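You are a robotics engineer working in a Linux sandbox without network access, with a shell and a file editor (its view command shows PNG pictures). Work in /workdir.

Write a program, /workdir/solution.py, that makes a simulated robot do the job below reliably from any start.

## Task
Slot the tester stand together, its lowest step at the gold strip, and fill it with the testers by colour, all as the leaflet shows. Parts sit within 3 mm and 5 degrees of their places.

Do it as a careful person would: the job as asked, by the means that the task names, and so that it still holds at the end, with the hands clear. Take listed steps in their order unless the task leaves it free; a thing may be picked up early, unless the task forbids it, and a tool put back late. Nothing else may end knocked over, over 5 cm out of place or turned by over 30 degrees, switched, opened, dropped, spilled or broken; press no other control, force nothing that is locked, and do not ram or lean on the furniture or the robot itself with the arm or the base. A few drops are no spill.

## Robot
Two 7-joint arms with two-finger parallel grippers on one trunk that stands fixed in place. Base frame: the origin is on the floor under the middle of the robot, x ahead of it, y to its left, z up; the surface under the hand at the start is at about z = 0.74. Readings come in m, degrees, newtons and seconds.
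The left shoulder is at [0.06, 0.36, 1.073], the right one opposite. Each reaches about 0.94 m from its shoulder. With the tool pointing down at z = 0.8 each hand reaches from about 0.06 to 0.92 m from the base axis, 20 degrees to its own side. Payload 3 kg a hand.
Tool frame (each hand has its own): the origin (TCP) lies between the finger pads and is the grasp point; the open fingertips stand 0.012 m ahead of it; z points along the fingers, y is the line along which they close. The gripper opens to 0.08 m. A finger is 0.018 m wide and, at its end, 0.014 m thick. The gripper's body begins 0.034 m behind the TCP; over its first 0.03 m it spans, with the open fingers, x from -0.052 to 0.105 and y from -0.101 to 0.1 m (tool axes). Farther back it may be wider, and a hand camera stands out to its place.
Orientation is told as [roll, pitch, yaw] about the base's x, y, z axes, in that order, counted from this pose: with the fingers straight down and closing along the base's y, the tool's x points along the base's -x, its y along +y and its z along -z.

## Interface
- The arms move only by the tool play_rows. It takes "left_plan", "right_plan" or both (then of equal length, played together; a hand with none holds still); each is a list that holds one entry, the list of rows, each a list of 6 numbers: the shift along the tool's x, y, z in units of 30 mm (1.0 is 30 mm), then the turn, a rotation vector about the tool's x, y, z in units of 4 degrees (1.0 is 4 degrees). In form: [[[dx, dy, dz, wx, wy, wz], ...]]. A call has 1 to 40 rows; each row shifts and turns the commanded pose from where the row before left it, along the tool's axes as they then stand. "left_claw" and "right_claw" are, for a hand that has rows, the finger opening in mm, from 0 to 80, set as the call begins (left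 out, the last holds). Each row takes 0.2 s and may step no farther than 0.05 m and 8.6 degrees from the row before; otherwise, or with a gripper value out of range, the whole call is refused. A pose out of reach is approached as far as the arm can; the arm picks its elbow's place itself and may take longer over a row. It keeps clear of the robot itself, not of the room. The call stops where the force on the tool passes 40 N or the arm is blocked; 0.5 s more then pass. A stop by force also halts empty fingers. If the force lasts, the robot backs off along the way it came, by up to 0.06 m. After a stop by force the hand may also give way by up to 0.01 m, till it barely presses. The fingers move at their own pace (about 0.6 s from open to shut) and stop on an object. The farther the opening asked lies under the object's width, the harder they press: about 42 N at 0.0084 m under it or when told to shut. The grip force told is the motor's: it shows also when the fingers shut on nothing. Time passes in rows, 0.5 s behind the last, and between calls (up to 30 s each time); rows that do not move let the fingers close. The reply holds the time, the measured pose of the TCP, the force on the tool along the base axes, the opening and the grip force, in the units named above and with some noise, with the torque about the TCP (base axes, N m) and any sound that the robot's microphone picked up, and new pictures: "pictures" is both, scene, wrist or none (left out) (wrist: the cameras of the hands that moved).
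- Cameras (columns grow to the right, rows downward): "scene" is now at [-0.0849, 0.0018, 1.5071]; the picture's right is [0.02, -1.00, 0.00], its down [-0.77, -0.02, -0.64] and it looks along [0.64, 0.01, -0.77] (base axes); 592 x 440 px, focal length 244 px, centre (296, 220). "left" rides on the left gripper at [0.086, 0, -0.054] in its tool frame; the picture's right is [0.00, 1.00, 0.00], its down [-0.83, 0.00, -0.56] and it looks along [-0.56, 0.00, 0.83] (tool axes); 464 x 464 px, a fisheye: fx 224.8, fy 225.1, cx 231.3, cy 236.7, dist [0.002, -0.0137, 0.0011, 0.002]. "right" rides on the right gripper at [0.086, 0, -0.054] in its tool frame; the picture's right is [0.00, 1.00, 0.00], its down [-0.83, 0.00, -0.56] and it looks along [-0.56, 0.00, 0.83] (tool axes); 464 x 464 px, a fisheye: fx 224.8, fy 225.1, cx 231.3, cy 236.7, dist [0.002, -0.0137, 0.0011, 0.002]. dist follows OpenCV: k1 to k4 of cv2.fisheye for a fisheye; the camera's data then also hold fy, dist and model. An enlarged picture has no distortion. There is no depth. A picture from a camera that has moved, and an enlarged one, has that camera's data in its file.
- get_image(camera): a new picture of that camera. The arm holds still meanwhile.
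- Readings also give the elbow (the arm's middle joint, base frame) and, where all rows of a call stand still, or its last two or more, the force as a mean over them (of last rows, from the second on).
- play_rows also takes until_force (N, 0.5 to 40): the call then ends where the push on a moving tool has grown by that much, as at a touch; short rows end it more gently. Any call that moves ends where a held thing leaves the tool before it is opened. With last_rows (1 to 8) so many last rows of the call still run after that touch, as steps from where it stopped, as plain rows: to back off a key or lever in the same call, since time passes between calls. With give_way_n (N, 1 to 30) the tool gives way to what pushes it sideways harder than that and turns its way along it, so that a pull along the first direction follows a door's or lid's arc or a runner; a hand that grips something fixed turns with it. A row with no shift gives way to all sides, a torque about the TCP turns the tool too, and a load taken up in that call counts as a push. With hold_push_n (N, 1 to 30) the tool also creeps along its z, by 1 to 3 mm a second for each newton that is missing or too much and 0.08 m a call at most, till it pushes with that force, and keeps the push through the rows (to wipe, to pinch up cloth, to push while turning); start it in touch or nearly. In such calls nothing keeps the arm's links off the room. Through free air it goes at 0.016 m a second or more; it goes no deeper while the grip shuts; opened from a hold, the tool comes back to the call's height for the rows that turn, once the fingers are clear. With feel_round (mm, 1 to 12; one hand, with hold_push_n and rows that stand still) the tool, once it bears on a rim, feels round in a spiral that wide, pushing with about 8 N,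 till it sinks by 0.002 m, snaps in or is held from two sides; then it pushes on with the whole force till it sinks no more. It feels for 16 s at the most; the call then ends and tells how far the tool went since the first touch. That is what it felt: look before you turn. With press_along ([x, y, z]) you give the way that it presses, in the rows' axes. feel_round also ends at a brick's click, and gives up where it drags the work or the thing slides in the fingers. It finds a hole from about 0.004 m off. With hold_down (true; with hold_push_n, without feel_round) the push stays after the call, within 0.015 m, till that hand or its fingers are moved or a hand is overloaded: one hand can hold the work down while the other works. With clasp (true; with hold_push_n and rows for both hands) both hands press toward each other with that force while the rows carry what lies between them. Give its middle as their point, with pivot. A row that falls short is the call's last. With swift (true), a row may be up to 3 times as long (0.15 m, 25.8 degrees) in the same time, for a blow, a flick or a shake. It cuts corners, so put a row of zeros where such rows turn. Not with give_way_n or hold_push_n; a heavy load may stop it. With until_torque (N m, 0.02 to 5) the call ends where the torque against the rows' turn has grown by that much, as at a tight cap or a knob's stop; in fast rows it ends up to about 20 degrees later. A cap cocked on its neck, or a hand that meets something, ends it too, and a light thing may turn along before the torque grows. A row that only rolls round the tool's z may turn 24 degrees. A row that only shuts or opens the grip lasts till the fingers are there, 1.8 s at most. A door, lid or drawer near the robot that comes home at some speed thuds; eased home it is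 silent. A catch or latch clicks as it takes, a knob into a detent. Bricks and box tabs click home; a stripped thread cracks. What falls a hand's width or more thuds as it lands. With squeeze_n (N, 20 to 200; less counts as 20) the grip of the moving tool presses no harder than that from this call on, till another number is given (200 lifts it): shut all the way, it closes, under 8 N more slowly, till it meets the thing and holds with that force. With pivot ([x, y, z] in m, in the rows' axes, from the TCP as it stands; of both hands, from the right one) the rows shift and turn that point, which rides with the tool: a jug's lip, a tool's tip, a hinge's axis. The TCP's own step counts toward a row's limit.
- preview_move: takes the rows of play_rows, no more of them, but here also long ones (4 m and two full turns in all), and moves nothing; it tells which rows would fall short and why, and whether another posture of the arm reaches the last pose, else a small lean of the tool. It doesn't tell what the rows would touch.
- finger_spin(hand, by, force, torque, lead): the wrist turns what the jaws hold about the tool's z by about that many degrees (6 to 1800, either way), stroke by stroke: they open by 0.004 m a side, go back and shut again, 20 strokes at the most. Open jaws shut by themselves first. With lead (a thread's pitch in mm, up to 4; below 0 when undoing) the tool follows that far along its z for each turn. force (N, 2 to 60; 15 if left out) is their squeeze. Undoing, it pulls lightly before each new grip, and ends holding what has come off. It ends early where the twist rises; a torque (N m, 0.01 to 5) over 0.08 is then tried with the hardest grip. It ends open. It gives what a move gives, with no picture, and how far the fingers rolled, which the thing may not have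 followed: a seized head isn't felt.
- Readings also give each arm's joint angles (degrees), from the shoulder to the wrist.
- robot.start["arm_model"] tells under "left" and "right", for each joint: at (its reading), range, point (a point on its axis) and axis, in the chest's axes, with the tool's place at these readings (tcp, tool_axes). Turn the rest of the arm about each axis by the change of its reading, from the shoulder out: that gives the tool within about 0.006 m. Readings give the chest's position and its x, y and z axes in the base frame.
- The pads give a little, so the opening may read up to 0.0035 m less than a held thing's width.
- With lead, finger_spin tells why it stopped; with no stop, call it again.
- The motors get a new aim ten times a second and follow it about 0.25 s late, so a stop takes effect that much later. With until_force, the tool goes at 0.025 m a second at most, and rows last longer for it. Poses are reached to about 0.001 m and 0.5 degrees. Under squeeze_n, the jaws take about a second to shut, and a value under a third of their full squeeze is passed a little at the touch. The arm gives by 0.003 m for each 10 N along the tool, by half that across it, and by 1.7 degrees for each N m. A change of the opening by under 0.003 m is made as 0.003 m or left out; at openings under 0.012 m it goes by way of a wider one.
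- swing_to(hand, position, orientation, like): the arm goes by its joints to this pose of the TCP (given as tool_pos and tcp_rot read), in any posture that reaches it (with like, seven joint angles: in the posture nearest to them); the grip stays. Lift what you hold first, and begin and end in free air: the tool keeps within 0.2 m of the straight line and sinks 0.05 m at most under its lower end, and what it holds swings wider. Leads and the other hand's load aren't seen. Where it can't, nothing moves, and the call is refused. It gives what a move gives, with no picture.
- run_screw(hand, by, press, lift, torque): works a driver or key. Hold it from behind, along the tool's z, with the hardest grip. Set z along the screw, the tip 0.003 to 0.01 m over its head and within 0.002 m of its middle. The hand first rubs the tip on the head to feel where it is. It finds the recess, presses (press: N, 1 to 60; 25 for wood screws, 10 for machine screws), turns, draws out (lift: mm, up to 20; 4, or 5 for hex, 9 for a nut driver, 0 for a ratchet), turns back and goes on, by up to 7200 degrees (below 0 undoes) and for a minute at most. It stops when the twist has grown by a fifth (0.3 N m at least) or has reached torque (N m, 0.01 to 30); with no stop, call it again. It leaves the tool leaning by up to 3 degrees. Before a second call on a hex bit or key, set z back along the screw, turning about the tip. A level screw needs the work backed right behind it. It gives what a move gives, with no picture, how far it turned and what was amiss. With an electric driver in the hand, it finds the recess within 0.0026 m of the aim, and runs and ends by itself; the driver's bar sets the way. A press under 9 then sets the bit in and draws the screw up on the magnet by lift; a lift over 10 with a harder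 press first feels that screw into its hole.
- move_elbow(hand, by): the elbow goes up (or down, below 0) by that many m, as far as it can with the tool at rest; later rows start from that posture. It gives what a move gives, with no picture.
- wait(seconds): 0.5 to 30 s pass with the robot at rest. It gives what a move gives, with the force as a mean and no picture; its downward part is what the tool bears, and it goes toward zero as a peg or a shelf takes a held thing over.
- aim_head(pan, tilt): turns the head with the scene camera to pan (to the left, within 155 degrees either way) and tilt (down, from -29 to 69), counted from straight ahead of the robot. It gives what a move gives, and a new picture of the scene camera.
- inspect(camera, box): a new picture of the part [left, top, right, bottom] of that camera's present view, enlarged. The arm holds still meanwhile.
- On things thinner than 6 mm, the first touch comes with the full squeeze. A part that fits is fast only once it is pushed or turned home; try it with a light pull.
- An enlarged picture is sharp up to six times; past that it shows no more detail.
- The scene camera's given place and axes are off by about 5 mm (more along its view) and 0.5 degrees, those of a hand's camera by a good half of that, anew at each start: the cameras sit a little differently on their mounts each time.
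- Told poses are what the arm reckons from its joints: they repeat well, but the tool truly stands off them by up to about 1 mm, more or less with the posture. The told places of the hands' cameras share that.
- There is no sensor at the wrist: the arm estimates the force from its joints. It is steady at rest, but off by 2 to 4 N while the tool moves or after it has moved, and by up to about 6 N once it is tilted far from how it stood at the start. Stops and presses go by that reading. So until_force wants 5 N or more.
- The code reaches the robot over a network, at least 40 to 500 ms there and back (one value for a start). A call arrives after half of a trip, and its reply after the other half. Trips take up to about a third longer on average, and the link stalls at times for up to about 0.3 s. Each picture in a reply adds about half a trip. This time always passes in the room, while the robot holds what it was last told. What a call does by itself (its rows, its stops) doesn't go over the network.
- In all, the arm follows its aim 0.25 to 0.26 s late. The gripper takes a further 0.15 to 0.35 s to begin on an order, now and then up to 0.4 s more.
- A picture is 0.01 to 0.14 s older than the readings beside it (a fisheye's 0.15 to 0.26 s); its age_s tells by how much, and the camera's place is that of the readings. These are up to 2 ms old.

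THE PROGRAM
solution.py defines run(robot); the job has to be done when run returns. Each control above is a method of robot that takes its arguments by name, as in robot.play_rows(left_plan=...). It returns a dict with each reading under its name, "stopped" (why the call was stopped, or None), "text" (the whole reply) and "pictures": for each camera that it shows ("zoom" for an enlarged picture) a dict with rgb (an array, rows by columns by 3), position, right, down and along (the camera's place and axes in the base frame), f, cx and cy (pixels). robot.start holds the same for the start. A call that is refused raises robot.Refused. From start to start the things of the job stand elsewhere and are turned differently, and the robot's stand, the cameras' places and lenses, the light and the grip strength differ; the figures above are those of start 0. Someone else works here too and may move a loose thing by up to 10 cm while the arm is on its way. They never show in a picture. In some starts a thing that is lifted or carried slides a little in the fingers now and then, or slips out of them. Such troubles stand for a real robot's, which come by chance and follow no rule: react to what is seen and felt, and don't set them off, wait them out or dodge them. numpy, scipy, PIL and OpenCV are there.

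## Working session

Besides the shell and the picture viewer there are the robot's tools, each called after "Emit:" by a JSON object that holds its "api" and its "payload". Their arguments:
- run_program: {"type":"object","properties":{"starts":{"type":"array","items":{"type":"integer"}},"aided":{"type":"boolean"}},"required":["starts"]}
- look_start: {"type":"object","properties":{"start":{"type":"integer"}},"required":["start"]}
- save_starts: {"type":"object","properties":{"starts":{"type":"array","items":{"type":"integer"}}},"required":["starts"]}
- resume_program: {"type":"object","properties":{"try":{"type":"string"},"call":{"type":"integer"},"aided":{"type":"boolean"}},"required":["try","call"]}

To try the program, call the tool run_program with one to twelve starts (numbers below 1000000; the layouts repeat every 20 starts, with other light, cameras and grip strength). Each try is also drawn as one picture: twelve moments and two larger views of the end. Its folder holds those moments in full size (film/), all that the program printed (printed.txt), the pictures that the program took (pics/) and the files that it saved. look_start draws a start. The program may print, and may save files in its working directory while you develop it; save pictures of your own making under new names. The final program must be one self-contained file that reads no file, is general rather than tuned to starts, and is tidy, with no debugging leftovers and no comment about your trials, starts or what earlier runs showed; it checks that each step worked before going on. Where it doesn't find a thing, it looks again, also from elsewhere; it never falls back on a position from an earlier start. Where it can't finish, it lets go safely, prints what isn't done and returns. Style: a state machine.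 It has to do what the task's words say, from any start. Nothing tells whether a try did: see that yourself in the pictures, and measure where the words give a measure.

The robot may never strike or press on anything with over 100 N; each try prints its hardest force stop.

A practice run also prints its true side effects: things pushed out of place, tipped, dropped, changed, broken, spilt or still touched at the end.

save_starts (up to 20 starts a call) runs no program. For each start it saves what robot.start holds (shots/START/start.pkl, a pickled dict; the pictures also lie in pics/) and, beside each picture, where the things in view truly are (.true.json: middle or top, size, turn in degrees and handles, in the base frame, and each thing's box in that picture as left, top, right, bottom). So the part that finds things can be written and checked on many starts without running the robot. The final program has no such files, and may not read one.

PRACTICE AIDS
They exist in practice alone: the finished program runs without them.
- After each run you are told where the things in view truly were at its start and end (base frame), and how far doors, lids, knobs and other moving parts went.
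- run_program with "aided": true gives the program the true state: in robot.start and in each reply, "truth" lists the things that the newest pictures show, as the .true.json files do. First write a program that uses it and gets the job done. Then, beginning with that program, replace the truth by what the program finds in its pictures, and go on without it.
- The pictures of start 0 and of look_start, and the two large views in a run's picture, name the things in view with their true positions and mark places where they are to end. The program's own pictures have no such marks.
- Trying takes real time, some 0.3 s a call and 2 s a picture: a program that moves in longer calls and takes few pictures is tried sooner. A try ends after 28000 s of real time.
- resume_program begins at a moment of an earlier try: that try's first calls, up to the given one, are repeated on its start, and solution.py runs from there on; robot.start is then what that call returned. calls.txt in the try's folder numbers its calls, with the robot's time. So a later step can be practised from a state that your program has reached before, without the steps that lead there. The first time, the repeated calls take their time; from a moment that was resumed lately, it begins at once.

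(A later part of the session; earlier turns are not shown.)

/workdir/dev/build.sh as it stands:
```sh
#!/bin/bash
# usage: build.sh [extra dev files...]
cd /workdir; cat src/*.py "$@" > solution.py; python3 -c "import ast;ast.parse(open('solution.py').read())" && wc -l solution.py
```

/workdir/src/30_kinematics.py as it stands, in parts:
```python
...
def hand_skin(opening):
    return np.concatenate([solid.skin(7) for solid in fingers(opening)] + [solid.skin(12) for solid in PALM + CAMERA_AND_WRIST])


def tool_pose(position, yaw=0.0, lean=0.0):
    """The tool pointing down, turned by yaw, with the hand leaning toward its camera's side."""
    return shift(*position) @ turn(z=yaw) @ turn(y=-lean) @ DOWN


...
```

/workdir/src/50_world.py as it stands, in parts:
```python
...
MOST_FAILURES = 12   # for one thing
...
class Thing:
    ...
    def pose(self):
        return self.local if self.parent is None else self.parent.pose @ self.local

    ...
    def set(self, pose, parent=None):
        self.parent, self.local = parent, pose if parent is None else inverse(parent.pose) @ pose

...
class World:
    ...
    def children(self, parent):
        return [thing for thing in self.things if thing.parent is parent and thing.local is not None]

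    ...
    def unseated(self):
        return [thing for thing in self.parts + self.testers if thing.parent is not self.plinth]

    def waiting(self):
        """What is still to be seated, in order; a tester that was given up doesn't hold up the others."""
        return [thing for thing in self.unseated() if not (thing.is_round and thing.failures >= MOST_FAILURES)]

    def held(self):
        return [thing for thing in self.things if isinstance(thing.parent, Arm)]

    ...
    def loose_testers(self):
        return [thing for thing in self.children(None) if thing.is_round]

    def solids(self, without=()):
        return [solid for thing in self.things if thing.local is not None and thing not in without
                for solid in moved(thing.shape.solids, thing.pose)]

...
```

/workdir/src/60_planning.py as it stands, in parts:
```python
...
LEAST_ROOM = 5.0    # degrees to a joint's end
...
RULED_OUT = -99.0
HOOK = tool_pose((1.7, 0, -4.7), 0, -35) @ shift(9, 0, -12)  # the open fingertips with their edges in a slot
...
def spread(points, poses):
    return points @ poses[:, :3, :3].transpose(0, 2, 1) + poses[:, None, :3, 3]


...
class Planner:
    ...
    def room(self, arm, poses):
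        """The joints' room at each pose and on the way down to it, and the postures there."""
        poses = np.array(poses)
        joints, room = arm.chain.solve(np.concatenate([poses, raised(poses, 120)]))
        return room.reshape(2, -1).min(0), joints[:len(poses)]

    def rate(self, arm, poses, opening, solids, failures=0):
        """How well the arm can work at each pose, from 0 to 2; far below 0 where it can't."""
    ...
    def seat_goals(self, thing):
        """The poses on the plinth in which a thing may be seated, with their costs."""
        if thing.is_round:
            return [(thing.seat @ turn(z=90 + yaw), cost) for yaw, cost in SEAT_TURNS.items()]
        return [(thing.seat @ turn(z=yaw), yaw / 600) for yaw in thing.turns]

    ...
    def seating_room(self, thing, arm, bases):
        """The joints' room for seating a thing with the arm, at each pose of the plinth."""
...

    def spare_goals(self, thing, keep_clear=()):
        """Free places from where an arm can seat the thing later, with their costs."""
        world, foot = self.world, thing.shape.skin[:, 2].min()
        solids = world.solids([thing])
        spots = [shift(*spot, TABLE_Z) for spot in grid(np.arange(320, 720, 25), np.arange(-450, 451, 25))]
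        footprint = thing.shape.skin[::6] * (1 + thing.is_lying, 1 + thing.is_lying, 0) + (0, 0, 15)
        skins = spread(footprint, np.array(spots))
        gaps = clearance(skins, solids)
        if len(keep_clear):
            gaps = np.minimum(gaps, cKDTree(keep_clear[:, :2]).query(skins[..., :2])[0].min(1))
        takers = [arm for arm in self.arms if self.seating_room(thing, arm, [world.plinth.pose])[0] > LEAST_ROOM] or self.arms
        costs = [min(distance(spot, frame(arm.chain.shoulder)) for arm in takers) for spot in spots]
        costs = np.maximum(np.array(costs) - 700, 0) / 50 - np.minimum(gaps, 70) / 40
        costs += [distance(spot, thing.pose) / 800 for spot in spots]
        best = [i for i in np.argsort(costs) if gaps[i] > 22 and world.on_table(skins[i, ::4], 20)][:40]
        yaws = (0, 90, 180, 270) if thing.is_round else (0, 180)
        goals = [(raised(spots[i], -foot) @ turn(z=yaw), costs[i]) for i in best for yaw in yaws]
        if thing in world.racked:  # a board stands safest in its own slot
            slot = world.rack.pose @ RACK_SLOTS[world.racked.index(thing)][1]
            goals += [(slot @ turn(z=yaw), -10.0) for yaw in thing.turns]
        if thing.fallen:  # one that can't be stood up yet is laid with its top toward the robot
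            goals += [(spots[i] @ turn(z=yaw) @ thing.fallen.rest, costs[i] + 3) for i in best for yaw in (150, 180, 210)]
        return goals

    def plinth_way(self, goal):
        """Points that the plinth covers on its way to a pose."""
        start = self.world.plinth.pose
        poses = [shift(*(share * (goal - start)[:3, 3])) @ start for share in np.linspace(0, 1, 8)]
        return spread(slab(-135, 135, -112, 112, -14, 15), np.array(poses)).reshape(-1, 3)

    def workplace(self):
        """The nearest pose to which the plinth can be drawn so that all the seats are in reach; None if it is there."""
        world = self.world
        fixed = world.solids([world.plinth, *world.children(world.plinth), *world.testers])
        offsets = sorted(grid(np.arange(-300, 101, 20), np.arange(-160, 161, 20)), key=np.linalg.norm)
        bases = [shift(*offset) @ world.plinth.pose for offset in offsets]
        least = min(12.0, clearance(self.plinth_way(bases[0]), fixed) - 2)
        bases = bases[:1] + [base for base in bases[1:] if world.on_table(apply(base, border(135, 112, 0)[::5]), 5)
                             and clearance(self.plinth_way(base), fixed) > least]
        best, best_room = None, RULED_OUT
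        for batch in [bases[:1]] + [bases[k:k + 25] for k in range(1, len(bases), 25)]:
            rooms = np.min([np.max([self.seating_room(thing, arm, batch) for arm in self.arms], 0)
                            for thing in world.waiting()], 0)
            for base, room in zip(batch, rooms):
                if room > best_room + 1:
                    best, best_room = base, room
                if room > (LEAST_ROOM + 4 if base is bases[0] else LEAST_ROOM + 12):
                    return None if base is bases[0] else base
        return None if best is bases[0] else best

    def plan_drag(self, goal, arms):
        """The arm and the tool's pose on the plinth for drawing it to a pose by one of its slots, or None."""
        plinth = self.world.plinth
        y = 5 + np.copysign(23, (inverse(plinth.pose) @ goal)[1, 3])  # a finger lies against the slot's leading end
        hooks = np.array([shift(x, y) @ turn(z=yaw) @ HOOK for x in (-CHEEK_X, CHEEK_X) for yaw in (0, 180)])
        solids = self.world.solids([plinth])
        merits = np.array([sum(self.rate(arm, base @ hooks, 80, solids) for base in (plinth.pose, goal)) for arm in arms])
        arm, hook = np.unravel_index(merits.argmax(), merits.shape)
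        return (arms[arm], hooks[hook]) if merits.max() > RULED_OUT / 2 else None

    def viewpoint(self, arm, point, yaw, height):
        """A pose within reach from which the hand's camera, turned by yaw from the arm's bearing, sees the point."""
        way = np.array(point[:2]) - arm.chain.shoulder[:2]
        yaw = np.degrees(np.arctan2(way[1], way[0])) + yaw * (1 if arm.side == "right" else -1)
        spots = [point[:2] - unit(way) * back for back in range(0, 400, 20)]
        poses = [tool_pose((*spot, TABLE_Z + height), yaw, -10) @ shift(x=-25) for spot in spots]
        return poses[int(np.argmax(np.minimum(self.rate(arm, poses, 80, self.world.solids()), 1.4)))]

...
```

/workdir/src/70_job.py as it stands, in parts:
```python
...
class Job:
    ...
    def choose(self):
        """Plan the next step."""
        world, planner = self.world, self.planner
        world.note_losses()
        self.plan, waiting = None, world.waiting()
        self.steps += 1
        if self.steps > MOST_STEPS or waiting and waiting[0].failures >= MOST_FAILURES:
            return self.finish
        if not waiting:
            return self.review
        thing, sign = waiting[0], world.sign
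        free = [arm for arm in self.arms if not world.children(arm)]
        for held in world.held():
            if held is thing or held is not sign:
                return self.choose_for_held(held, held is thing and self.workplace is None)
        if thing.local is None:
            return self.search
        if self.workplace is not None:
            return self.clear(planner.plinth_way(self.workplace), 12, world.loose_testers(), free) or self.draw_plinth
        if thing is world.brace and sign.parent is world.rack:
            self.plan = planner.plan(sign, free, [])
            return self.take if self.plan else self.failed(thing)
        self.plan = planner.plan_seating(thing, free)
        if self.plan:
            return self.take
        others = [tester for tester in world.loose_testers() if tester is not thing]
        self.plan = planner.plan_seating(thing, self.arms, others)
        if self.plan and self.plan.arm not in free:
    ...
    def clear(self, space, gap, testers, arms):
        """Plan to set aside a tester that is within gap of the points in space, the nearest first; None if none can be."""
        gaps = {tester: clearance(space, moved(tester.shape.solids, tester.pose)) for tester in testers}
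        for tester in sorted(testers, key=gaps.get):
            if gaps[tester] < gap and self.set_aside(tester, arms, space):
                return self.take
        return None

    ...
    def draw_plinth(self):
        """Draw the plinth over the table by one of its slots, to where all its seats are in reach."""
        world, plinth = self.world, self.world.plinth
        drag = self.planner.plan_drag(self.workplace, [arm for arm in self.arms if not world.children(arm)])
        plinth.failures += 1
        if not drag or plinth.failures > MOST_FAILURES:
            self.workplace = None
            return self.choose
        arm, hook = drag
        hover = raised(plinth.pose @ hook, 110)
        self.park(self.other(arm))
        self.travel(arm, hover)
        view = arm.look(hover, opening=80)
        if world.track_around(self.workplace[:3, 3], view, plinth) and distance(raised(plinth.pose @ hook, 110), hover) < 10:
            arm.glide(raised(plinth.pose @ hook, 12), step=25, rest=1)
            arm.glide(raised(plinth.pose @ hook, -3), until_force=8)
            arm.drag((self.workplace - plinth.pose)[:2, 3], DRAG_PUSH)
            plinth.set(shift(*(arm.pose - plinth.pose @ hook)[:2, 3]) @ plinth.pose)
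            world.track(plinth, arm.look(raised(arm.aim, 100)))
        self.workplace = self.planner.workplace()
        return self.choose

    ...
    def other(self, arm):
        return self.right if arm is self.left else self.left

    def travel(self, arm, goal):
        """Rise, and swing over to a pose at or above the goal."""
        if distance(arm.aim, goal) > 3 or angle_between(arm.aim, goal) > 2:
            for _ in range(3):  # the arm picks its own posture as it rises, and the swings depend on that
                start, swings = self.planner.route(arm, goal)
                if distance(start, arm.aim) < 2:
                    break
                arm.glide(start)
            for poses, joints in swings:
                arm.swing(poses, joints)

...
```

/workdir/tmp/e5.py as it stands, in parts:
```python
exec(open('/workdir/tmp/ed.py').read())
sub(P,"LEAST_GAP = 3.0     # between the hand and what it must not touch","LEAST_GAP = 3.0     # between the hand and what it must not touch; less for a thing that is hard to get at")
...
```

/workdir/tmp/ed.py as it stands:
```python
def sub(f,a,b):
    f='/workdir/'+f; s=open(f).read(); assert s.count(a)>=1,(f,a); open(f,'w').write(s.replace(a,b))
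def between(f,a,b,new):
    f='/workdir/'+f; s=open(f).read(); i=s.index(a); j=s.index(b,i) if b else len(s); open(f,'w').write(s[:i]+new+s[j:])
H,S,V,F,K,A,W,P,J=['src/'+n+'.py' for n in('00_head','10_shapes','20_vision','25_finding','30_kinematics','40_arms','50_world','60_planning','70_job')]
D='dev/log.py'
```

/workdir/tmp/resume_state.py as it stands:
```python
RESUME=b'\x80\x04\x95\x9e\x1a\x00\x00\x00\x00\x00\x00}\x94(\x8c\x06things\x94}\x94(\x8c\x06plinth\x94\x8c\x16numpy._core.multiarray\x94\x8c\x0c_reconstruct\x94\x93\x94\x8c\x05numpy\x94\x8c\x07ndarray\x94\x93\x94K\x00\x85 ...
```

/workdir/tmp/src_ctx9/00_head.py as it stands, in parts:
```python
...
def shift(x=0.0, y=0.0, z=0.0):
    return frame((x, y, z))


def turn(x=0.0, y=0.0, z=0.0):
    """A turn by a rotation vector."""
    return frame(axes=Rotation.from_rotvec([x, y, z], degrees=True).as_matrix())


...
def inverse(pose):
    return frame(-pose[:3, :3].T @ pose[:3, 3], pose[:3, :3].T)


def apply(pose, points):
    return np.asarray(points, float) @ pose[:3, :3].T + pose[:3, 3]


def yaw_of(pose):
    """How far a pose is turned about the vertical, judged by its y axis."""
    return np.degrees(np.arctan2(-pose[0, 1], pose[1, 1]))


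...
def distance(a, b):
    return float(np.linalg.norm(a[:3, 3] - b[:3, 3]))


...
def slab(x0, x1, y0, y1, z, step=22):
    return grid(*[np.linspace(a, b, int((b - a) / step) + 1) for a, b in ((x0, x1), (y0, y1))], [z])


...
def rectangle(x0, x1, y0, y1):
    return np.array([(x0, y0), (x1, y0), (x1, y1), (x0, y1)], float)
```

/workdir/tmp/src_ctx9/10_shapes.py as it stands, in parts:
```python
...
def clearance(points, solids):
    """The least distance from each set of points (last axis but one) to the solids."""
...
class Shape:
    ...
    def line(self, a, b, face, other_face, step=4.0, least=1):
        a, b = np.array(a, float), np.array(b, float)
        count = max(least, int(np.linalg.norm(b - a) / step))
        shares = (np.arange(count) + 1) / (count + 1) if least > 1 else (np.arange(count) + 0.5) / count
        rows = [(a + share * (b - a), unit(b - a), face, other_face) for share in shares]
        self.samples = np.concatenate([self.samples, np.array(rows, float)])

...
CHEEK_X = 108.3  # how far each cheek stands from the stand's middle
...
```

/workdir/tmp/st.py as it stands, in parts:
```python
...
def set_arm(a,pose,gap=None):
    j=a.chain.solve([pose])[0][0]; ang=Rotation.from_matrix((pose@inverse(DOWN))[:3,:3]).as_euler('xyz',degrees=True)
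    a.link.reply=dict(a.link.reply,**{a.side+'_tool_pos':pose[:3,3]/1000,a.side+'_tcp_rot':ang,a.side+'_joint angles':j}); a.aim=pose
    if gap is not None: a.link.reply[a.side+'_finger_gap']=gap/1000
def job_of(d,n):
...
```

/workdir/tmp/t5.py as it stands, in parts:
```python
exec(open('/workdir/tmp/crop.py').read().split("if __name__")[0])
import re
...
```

```bash
cd /workdir; cat > tmp/lay.py <<'E'
exec(open('/workdir/tmp/st.py').read())
import os
np.set_printoptions(precision=0,suppress=True,linewidth=220)
LAY={}
for d in sorted(glob.glob('/workdir/runs/02[2-4]_start*')):
    fs=sorted(glob.glob(d+'/job_*.pkl'))
    if fs and int(fs[0][-7:-4])<60: LAY[int(d.split('start')[1])%20]=(os.path.basename(d),int(fs[0][-7:-4]))
if __name__=='__main__' and len(sys.argv)==1:
  import matplotlib; matplotlib.use('Agg')
E
cat > tmp/lay2.py <<'E'
exec(open('/workdir/tmp/lay.py').read().split("if __name__")[0])
im=np.full((4*300,5*380,3),255,np.uint8)
for s,(d,n) in sorted(LAY.items()):
    J,P=job_of(d,n); W=J.world
    o=np.array([(s%5)*380+190,(s//5)*300+330])
    px=lambda p:(o+np.array(p)[...,[1,0]]*-0.28).astype(np.int32)
    cv2.polylines(im,[px(W.table)],True,(200,150,100),1)
    for t in W.things:
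        if t.local is None: print(s,'missing',t.name); continue
        h=cv2.convexHull(px(apply(t.pose,t.shape.skin)[:,:2]))
        cv2.polylines(im,[h],True,(0,0,255) if t.is_round else (0,0,0),1)
    cv2.line(im,*[tuple(map(int,q)) for q in px(apply(W.plinth.pose,[(-90,-105,0),(90,-105,0)])[:,:2])],(0,200,255),3)
    cv2.putText(im,str(s),tuple(map(int,o+(-180,-300))),0,0.6,(0,0,0),2)
    print(s,d,'x0 %.0f'%W.table[:,0].min(),'x1 %.0f'%W.table[:,0].max(),*[(n,P[n].pose[:2,3],round(yaw_of(P[n].pose))) for n in('plinth','rack','pot shelf','leaflet') if P[n].local is not None])
cv2.imwrite('/workdir/tmp/m.png',im)
E
python3 tmp/lay2.py | sed "s/array//g; s/[(),']//g"
```

```text
0 024_start140 x0 296 x1 1020 plinth [589. -26.] -7 rack [ 634. -268.] -1 pot shelf [563. 301.] 3 leaflet [748. 334.] -2
1 022_start121 x0 400 x1 1096 plinth [721. 114.] -91 rack [ 729. -202.] 16 pot shelf [694. 414.] 0 leaflet [879. 425.] 2
6 024_start146 x0 284 x1 972 plinth [676. -71.] -177 rack [ 603. -326.] 5 pot shelf [505. 470.] -2 leaflet [767. 333.] 2
9 024_start149 x0 388 x1 1084 plinth [809.  91.] -180 rack [ 723. -150.] 4 pot shelf [694. 415.] 1 leaflet [871. 458.] 2
10 024_start130 x0 288 x1 984 plinth [689. -12.] 91 rack [ 597. -287.] 12 pot shelf [571. 284.] -3 leaflet [729. 395.] 1
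11 024_start131 x0 288 x1 984 plinth [571.  74.] -91 rack [ 567. -180.] -1 pot shelf [598. 345.] -2 leaflet [779. 364.] 2
12 024_start132 x0 384 x1 1080 plinth [711. -55.] -94 rack [ 726. -320.] -2 pot shelf [685. 256.] 0 leaflet [856. 325.] -2
13 024_start133 x0 384 x1 1068 plinth [710. -75.] -81 rack [ 713. -396.] -6 pot shelf [663. 245.] 15 leaflet [864. 252.] 0
14 024_start134 x0 332 x1 1028 plinth [650. -38.] -92 rack [ 657. -314.] 5 pot shelf [611. 237.] 10 leaflet [803. 228.] 1
15 024_start135 x0 192 x1 880 plinth [504. -80.] 2 rack [ 482. -354.] -17 pot shelf [468. 263.] 0 leaflet [661. 345.] 2
16 024_start156 x0 400 x1 1096 plinth [768.  38.] -180 rack [ 701. -196.] -2 pot shelf [618. 318.] 4 leaflet [864. 402.] 0
17 024_start137 x0 192 x1 892 plinth [503. -39.] -94 rack [ 601. -303.] -1 pot shelf [471. 266.] 3 leaflet [654. 278.] -2
18 022_start118 x0 300 x1 1004 plinth [612.  54.] -91 rack [ 605. -236.] 5 pot shelf [602. 350.] 2 leaflet [773. 403.] -2
19 024_start139 x0 288 x1 968 plinth [615. -19.] -174 rack [ 647. -303.] -15 pot shelf [560. 321.] -3 leaflet [749. 368.] -5
```

View /workdir/tmp/m.png

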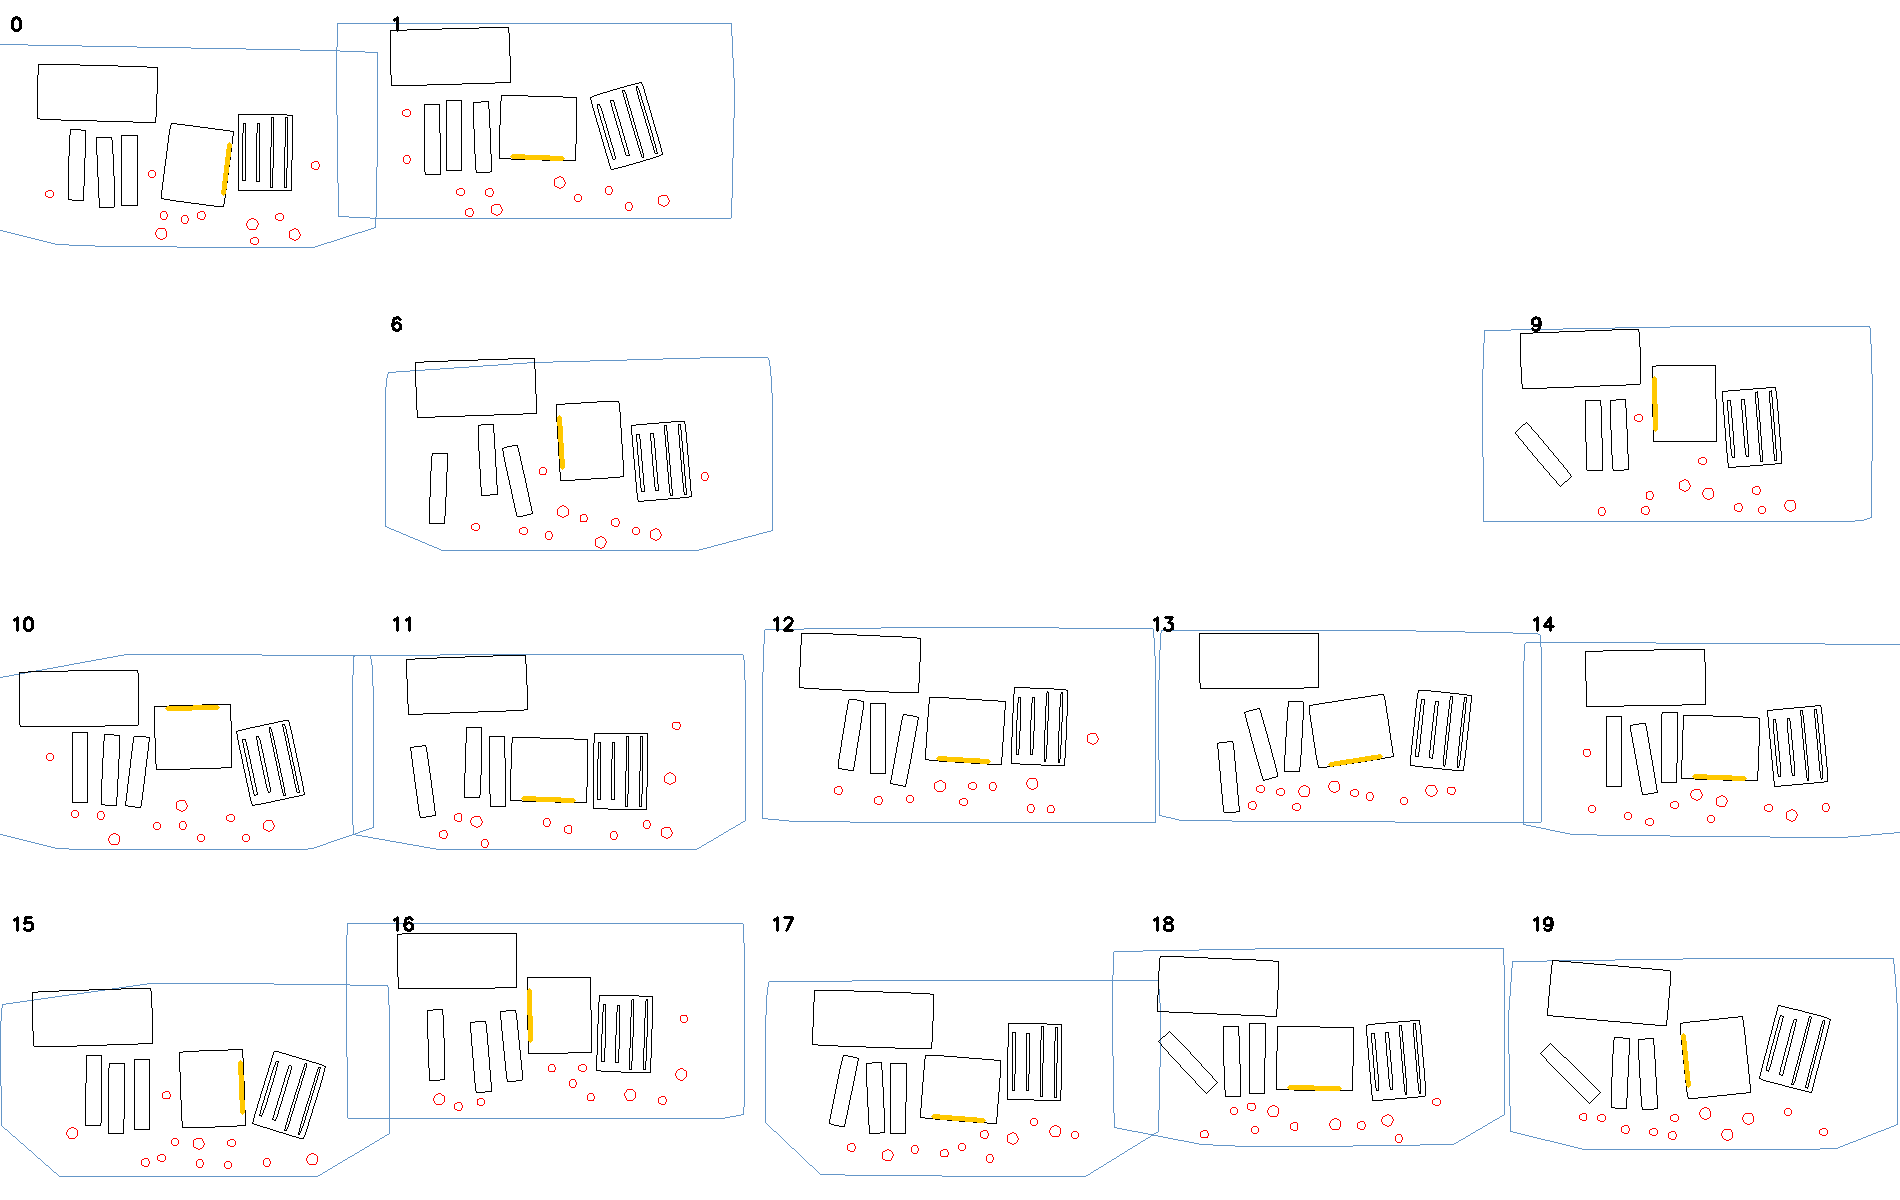

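```bash
cd /workdir; cat > tmp/fuzz.py <<'E'
exec(open('/workdir/tmp/lay.py').read().split("if __name__")[0])
import time
def make(seed):
    rg=np.random.default_rng(seed)
    while True:
        s=rg.choice(list(LAY)); J,P=job_of(*LAY[s]); W=J.world
        x0=W.table[:,0].min(); d=np.array([rg.choice([195,290,290,340,395,395])-x0,rg.uniform(-30,30)])
        M=shift(*d)
        W.table=np.float32(rectangle(x0+d[0],x0+d[0]+700,-680,680))
        for t in W.children(None): t.local=M@t.local
        ps=[t.local for t in W.testers]
        for t,k in zip(W.testers,rg.permutation(11)): t.local=shift(*rg.uniform(-10,10,2))@ps[k]
        W.plinth.local=shift(*W.plinth.pose[:3,3]+[*rg.uniform(-30,30,2),0])@turn(z=rg.choice([-90,-90,0,90,180])+rg.uniform(-15,15))
        W.rack.local=W.rack.local@shift(*rg.uniform(-25,25,2))@turn(z=rg.uniform(-10,10))
        if rg.random()<0.5:
            a,b=rg.choice(3,2,replace=False); W.shelves[a].local,W.shelves[b].local=W.shelves[b].local,W.shelves[a].local
        ok=all(clearance(apply(t.pose,t.shape.skin),W.solids([t]+W.children(t)))>(20 if t.is_round else 12) for t in W.children(None) if t is not W.leaflet)
        if ok:
            for a in J.arms: set_arm(a,tool_pose((360,600*(1 if a is J.left else -1),1130),-72*(1 if a is J.left else -1),28),80)
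            return J,P,s,x0+d[0]
def park(J,a,held): set_arm(a,tool_pose((360,600*(1 if a is J.left else -1),1130),-(42 if held else 72)*(1 if a is J.left else -1),28),6 if held else 30)
def dry(seed):
    J,P,s,x0=make(seed); W=J.world
    t0=time.time(); J.workplace=J.planner.workplace(); out=['%d L%d x0 %.0f plinth %s %.0f rack %s'%(seed,s,x0,W.plinth.pose[:2,3],yaw_of(W.plinth.pose),W.rack.pose[:2,3])]
    for k in range(130):
        st=J.choose(); n=st.__name__; p=J.plan
        if n in('take','put','lay_down'):
            if p.goal is None: park(J,p.arm,True); p.thing.parent=p.arm; p.thing.local=inverse(p.grip.tool); p.thing.grip=p.grip; out.append('hold'+p.arm.side[0])
            elif p.seating: p.thing.parent,p.thing.local=W.plinth,p.goal; gi=[i for i,g in enumerate(p.thing.grips) if g is p.grip][0]; out.append(p.thing.name[:3]+p.arm.side[0].upper()+(str(gi) if gi else ''))
            else: p.thing.set(p.goal,W.rack if p.thing in W.racked else None); out.append('ASIDE(%s%s%s)'%(p.thing.name[:3],p.arm.side[0].upper(),p.goal[:2,3]))
        elif n=='hand_over':
            a=J.other(W.sign.parent); park(J,W.sign.parent,False); W.sign.parent=a; park(J,a,True); out.append('HO')
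        elif n=='draw_plinth':
            d=J.planner.plan_drag(J.workplace,[a for a in J.arms if not W.children(a)]); W.plinth.failures+=1
            if d and W.plinth.failures<=MOST_FAILURES: out.append('DRAG%s'%(J.workplace-W.plinth.pose)[:2,3]); W.plinth.set(J.workplace); J.workplace=J.planner.workplace()
            else: out.append('NODRAG'); J.workplace=None
        elif n=='choose': out.append('?')
        else: break
    left=[(t.name,t.pose[:2,3].round().tolist()) for t in W.unseated()]
    print('OK  ' if not left else 'FAIL',' '.join(out),left[:2] if left else '','%.0fs'%(time.time()-t0),flush=True)
    return J,P
if sys.argv[0].endswith('fuzz.py'):
  for s in map(int,sys.argv[1:]): dry(s)
E
export OMP_NUM_THREADS=1; (timeout 560 python3 tmp/fuzz.py $(seq 0 2 78) > tmp/fz_a.txt 2>&1 & timeout 560 python3 tmp/fuzz.py $(seq 1 2 79) > tmp/fz_b.txt 2>&1; wait); cat tmp/fz_?.txt | cut -c1-4 | sort | uniq -c; grep -h -v "^OK" tmp/fz_?.txt | sed 's/\(? \)\{3,\}/?.. /g' | cut -c1-330
```

```text
      2 FAIL
     78 OK  
FAIL 4 L6 x0 395 plinth [788. -62.] -178 rack [ 701. -305.] ASIDE(purR[ 495. -450.]) ASIDE(pinL[445. -25.]) NODRAG ? NODRAG ? NODRAG ? NODRAG ? NODRAG ? NODRAG ? NODRAG ? NODRAG ? NODRAG ? NODRAG ? NODRAG ? NODRAG ? [('left cheek', [695.0, -230.0]), ('right cheek', [699.0, -280.0])] 55s
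FAIL 45 L18 x0 395 plinth [724.  75.] -13 rack [ 705. -222.] DRAG[-60. -20.] lefR rigR2 holdr HO croR HO potL midL topL heaR pinR1 purL teaL blaR1 broR redR oraR1 bluR whiR ASIDE(yelL[495. 450.]) ASIDE(yelL[495. 450.]) ASIDE(yelL[495. 450.]) ASIDE(yelL[495. 450.]) ASIDE(yelL[495. 450.]) ASIDE(yelL[495. 450.]) ASIDE(yelL[495. 450
```

```bash
cd /workdir; cat > tmp/a5.py <<'E'
exec(open('/workdir/tmp/fuzz.py').read())
np.set_printoptions(precision=1)
J,P,s,x0=make(4); W=J.world; pl=J.planner
wp=pl.workplace(); print('wp',wp[:3,3],W.plinth.pose[:3,3])
plinth=W.plinth
for y in (28,-18):
  hooks=np.array([shift(x,y)@turn(z=yaw)@HOOK for x in(-CHEEK_X,CHEEK_X) for yaw in(0,180)])
  so=W.solids([plinth]+W.testers)
  for a in J.arms:
    for base in (plinth.pose,wp): print(y,a.side,pl.room(a,base@hooks)[0],clearance(spread(hand_skin(80),base@hooks),so))
print(5+np.copysign(23,(inverse(plinth.pose)@wp)[1,3]))
MOST_STEPS=26
J,P=dry(45); W=J.world; pl=J.planner; t=P['yellow pot']; so=W.solids([t])
for a in J.arms:
  for g in t.grips[:6]:
    puts=np.array([W.plinth.pose@goal@g.tool for goal,_ in pl.seat_goals(t)])
    print(a.side,pl.room(a,puts)[0],clearance(spread(hand_skin(g.release),puts),so), pl.rate(a,[t.pose@turn(z=y)@g.tool for y in t.turns],g.opening,so).max())
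E
python3 tmp/a5.py | cut -c1-250
```

```text
wp [648.3 -62.  766. ] [788.3 -62.  766. ]
28 left [-99. -99.  42. -99.] [40.1 84.7 31.3 28.3]
28 left [ 32.3 -99.   48.1  35.5] [34.4 33.  61.  42.3]
28 right [  9.3 -99.   21.8  -2.4] [40.1 84.7 31.3 28.3]
28 right [ 31.2 -99.   10.5  54.5] [34.4 33.  61.  42.3]
-18 left [-99.  -99.   43.9 -99. ] [71.9 59.6 71.4 69. ]
-18 left [ 37.3 -99.   44.5  43.9] [74.1 71.8 90.9 79. ]
-18 right [-99.  -99.   26.2 -99. ] [71.9 59.6 71.4 69. ]
-18 right [ 35.6 -99.   15.9  51.7] [74.1 71.8 90.9 79. ]
-18.0
FAIL 45 L18 x0 395 plinth [724.3  75.2] -13 rack [ 705.  -221.8] DRAG[-60. -20.] lefR rigR2 holdr HO croR HO potL midL topL heaR pinR1 purL teaL blaR1 broR redR oraR1 bluR whiR ASIDE(yelL[495. 450.]) ASIDE(yelL[495. 450.]) ASIDE(yelL[495. 450.]) ASID
left [ 5.5 -1.2 12.2 -2.7 18.3] [ 0.6  3.9 -1.8  3.5 -0.7] 2.0
left [ 3.3 -2.9  9.  -3.6 14.5] [ 1.   4.5 -2.   3.8 -1.4] 2.0
left [ 9.2  1.7 17.  -3.1 23.8] [ 1.3  3.   0.3 -2.9 -2.9] 2.0
left [14.   5.7 22.4 -2.2 33.4] [-4.  -3.1 -3.1 -8.6 -8.6] 1.864916783291529
left [ -1.1  -8.6   3.7 -99.    6.4] [ 2.5  4.7 -1.9  6.  -4.9] -99.0
left [42.9 35.7 49.7 27.7 49. ] [-11.1 -10.4 -10.4 -10.4 -10.4] 2.0
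right [58.3 58.8 52.6 57.7 48.1] [ 0.6  3.9 -1.8  3.5 -0.7] -99.0
right [54.6 58.7 45.7 57.2 37.7] [ 1.   4.5 -2.   3.8 -1.4] -99.0
right [58.7 58.2 59.1 57.5 59.4] [ 1.3  3.   0.3 -2.9 -2.9] -99.0
right [56.6 56.6 56.6 56.6 56.6] [-4.  -3.1 -3.1 -8.6 -8.6] -99.0
right [58.5 57.5 30.9 55.1 15.2] [ 2.5  4.7 -1.9  6.  -4.9] -99.0
right [ 25.6  36.7  10.9  46.3 -99. ] [-11.1 -10.4 -10.4 -10.4 -10.4] -99.0
```

```bash
cd /workdir; cat > tmp/e6.py <<'E'
exec(open('/workdir/tmp/ed.py').read())
sub(P,'''    def spare_goals(self''','''    def can_seat(self, thing, arm):
        """Whether the arm can work at the thing's seat, once no loose tester is in the way."""
        world, grips = self.world, [grip for grip in thing.grips if not grip.lying]
        poses = [world.plinth.pose @ goal @ grip.tool for goal, _ in self.seat_goals(thing) for grip in grips]
        return self.rate(arm, poses, grips[0].release, world.solids([thing, *world.loose_testers(), *world.held()])).max() > RULED_OUT

    def spare_goals(self''')
sub(P,"takers = [arm for arm in self.arms if self.seating_room(thing, arm, [world.plinth.pose])[0] > LEAST_ROOM] or self.arms",
      "takers = [arm for arm in self.arms if self.can_seat(thing, arm)] or self.arms")
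sub(P,"        costs += [distance(spot, thing.pose) / 800 for spot in spots]\n",
      "        costs += [np.interp(distance(spot, thing.pose), (0, 60, 800), (2, 0, 1)) for spot in spots]\n")
between(P,"    def plinth_way(","    def workplace(",'''    def plinth_way(self, goal, hook=None):
        """Points that the plinth covers on its way to a pose, with the hand that draws it by the hook."""
        start, points = self.world.plinth.pose, slab(-135, 135, -112, 112, -14, 15)
        poses = [shift(*(share * (goal - start)[:3, 3])) @ start for share in np.linspace(0, 1, 8)]
        if hook is not None:
            points = np.r_[points, apply(hook, hand_skin(80))]
        return spread(points, np.array(poses)).reshape(-1, 3)

''')
between(P,"    def plan_drag(","    def viewpoint(",'''    def plan_drag(self, goal, arms):
        """The arm and the tool's pose on the plinth for drawing it to a pose by one of its slots, or two Nones."""
        plinth = self.world.plinth
        y = 5 + np.copysign(23, (inverse(plinth.pose) @ goal)[1, 3])  # a finger lies against the slot's leading end
        hooks = np.array([shift(x, y) @ turn(z=yaw) @ HOOK for x in (-CHEEK_X, CHEEK_X) for yaw in (0, 180)])
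        for ignoring in ((), self.world.loose_testers()):
            solids = self.world.solids([plinth, *ignoring])
            merits = np.array([sum(self.rate(arm, base @ hooks, 80, solids) for base in (plinth.pose, goal)) for arm in arms])
            arm, hook = np.unravel_index(merits.argmax(), merits.shape)
            if merits.max() > RULED_OUT / 2:
                return arms[arm], hooks[hook]
        return None, None

''')
sub(J,'''            return self.clear(planner.plinth_way(self.workplace), 12, world.loose_testers(), free) or self.draw_plinth
''','''            way = planner.plinth_way(self.workplace, planner.plan_drag(self.workplace, free)[1])
            return self.clear(way, 12, world.loose_testers(), free) or self.draw_plinth
''')
sub(J,'''        drag = self.planner.plan_drag(self.workplace, [arm for arm in self.arms if not world.children(arm)])
        plinth.failures += 1
        if not drag or plinth.failures > MOST_FAILURES:
            self.workplace = None
            return self.choose
        arm, hook = drag
''','''        arm, hook = self.planner.plan_drag(self.workplace, self.free_arms())
        plinth.failures += 1
        if not arm or plinth.failures > MOST_FAILURES:
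            self.workplace = None
            return self.choose
''')
sub(J,'''        thing, sign = waiting[0], world.sign
        free = [arm for arm in self.arms if not world.children(arm)]
''','''        thing, sign, free = waiting[0], world.sign, self.free_arms()
''')
sub(J,'''    def travel(self, arm, goal):''','''    def free_arms(self):
        return [arm for arm in self.arms if not self.world.children(arm)]

    def travel(self, arm, goal):''')
sub('tmp/fuzz.py',"if d and W.plinth","if d[0] and W.plinth")
E
python3 tmp/e6.py; export OMP_NUM_THREADS=1; (timeout 570 python3 tmp/fuzz.py 4 $(seq 80 2 190) > tmp/fz_a.txt 2>&1 & timeout 570 python3 tmp/fuzz.py 45 $(seq 81 2 191) > tmp/fz_b.txt 2>&1; wait); cat tmp/fz_?.txt | cut -c1-4 | sort | uniq -c; head -qn1 tmp/fz_?.txt | cut -c1-300;  grep -h -v "^OK" tmp/fz_?.txt | sed 's/\(? \)\{3,\}/?.. /g' | cut -c1-330
```

```text
     90 OK  
OK   4 L6 x0 395 plinth [788. -62.] -178 rack [ 701. -305.] ASIDE(purR[ 495. -450.]) ASIDE(pinR[ 445. -375.]) ASIDE(bluL[495. 250.]) ASIDE(redR[ 520. -350.]) DRAG[-140.    0.] lefR rigR4 holdr HO croR HO potL midL topL heaR pinR1 purR teaL blaL broR redR oraR bluL whiL yelL greL  37s
OK   45 L18 x0 395 plinth [724.  75.] -13 rack [ 705. -222.] DRAG[-60. -20.] lefR rigR2 holdr HO croR HO potL midL topL heaR pinR1 purL teaL blaR1 broR redR oraR1 bluR whiR ASIDE(yelL[445. 100.]) yelR greR  13s
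```

```bash
cd /workdir; cp -r src tmp/src_run030; dev/build.sh dev/log.py
```

```text
2050 solution.py
```

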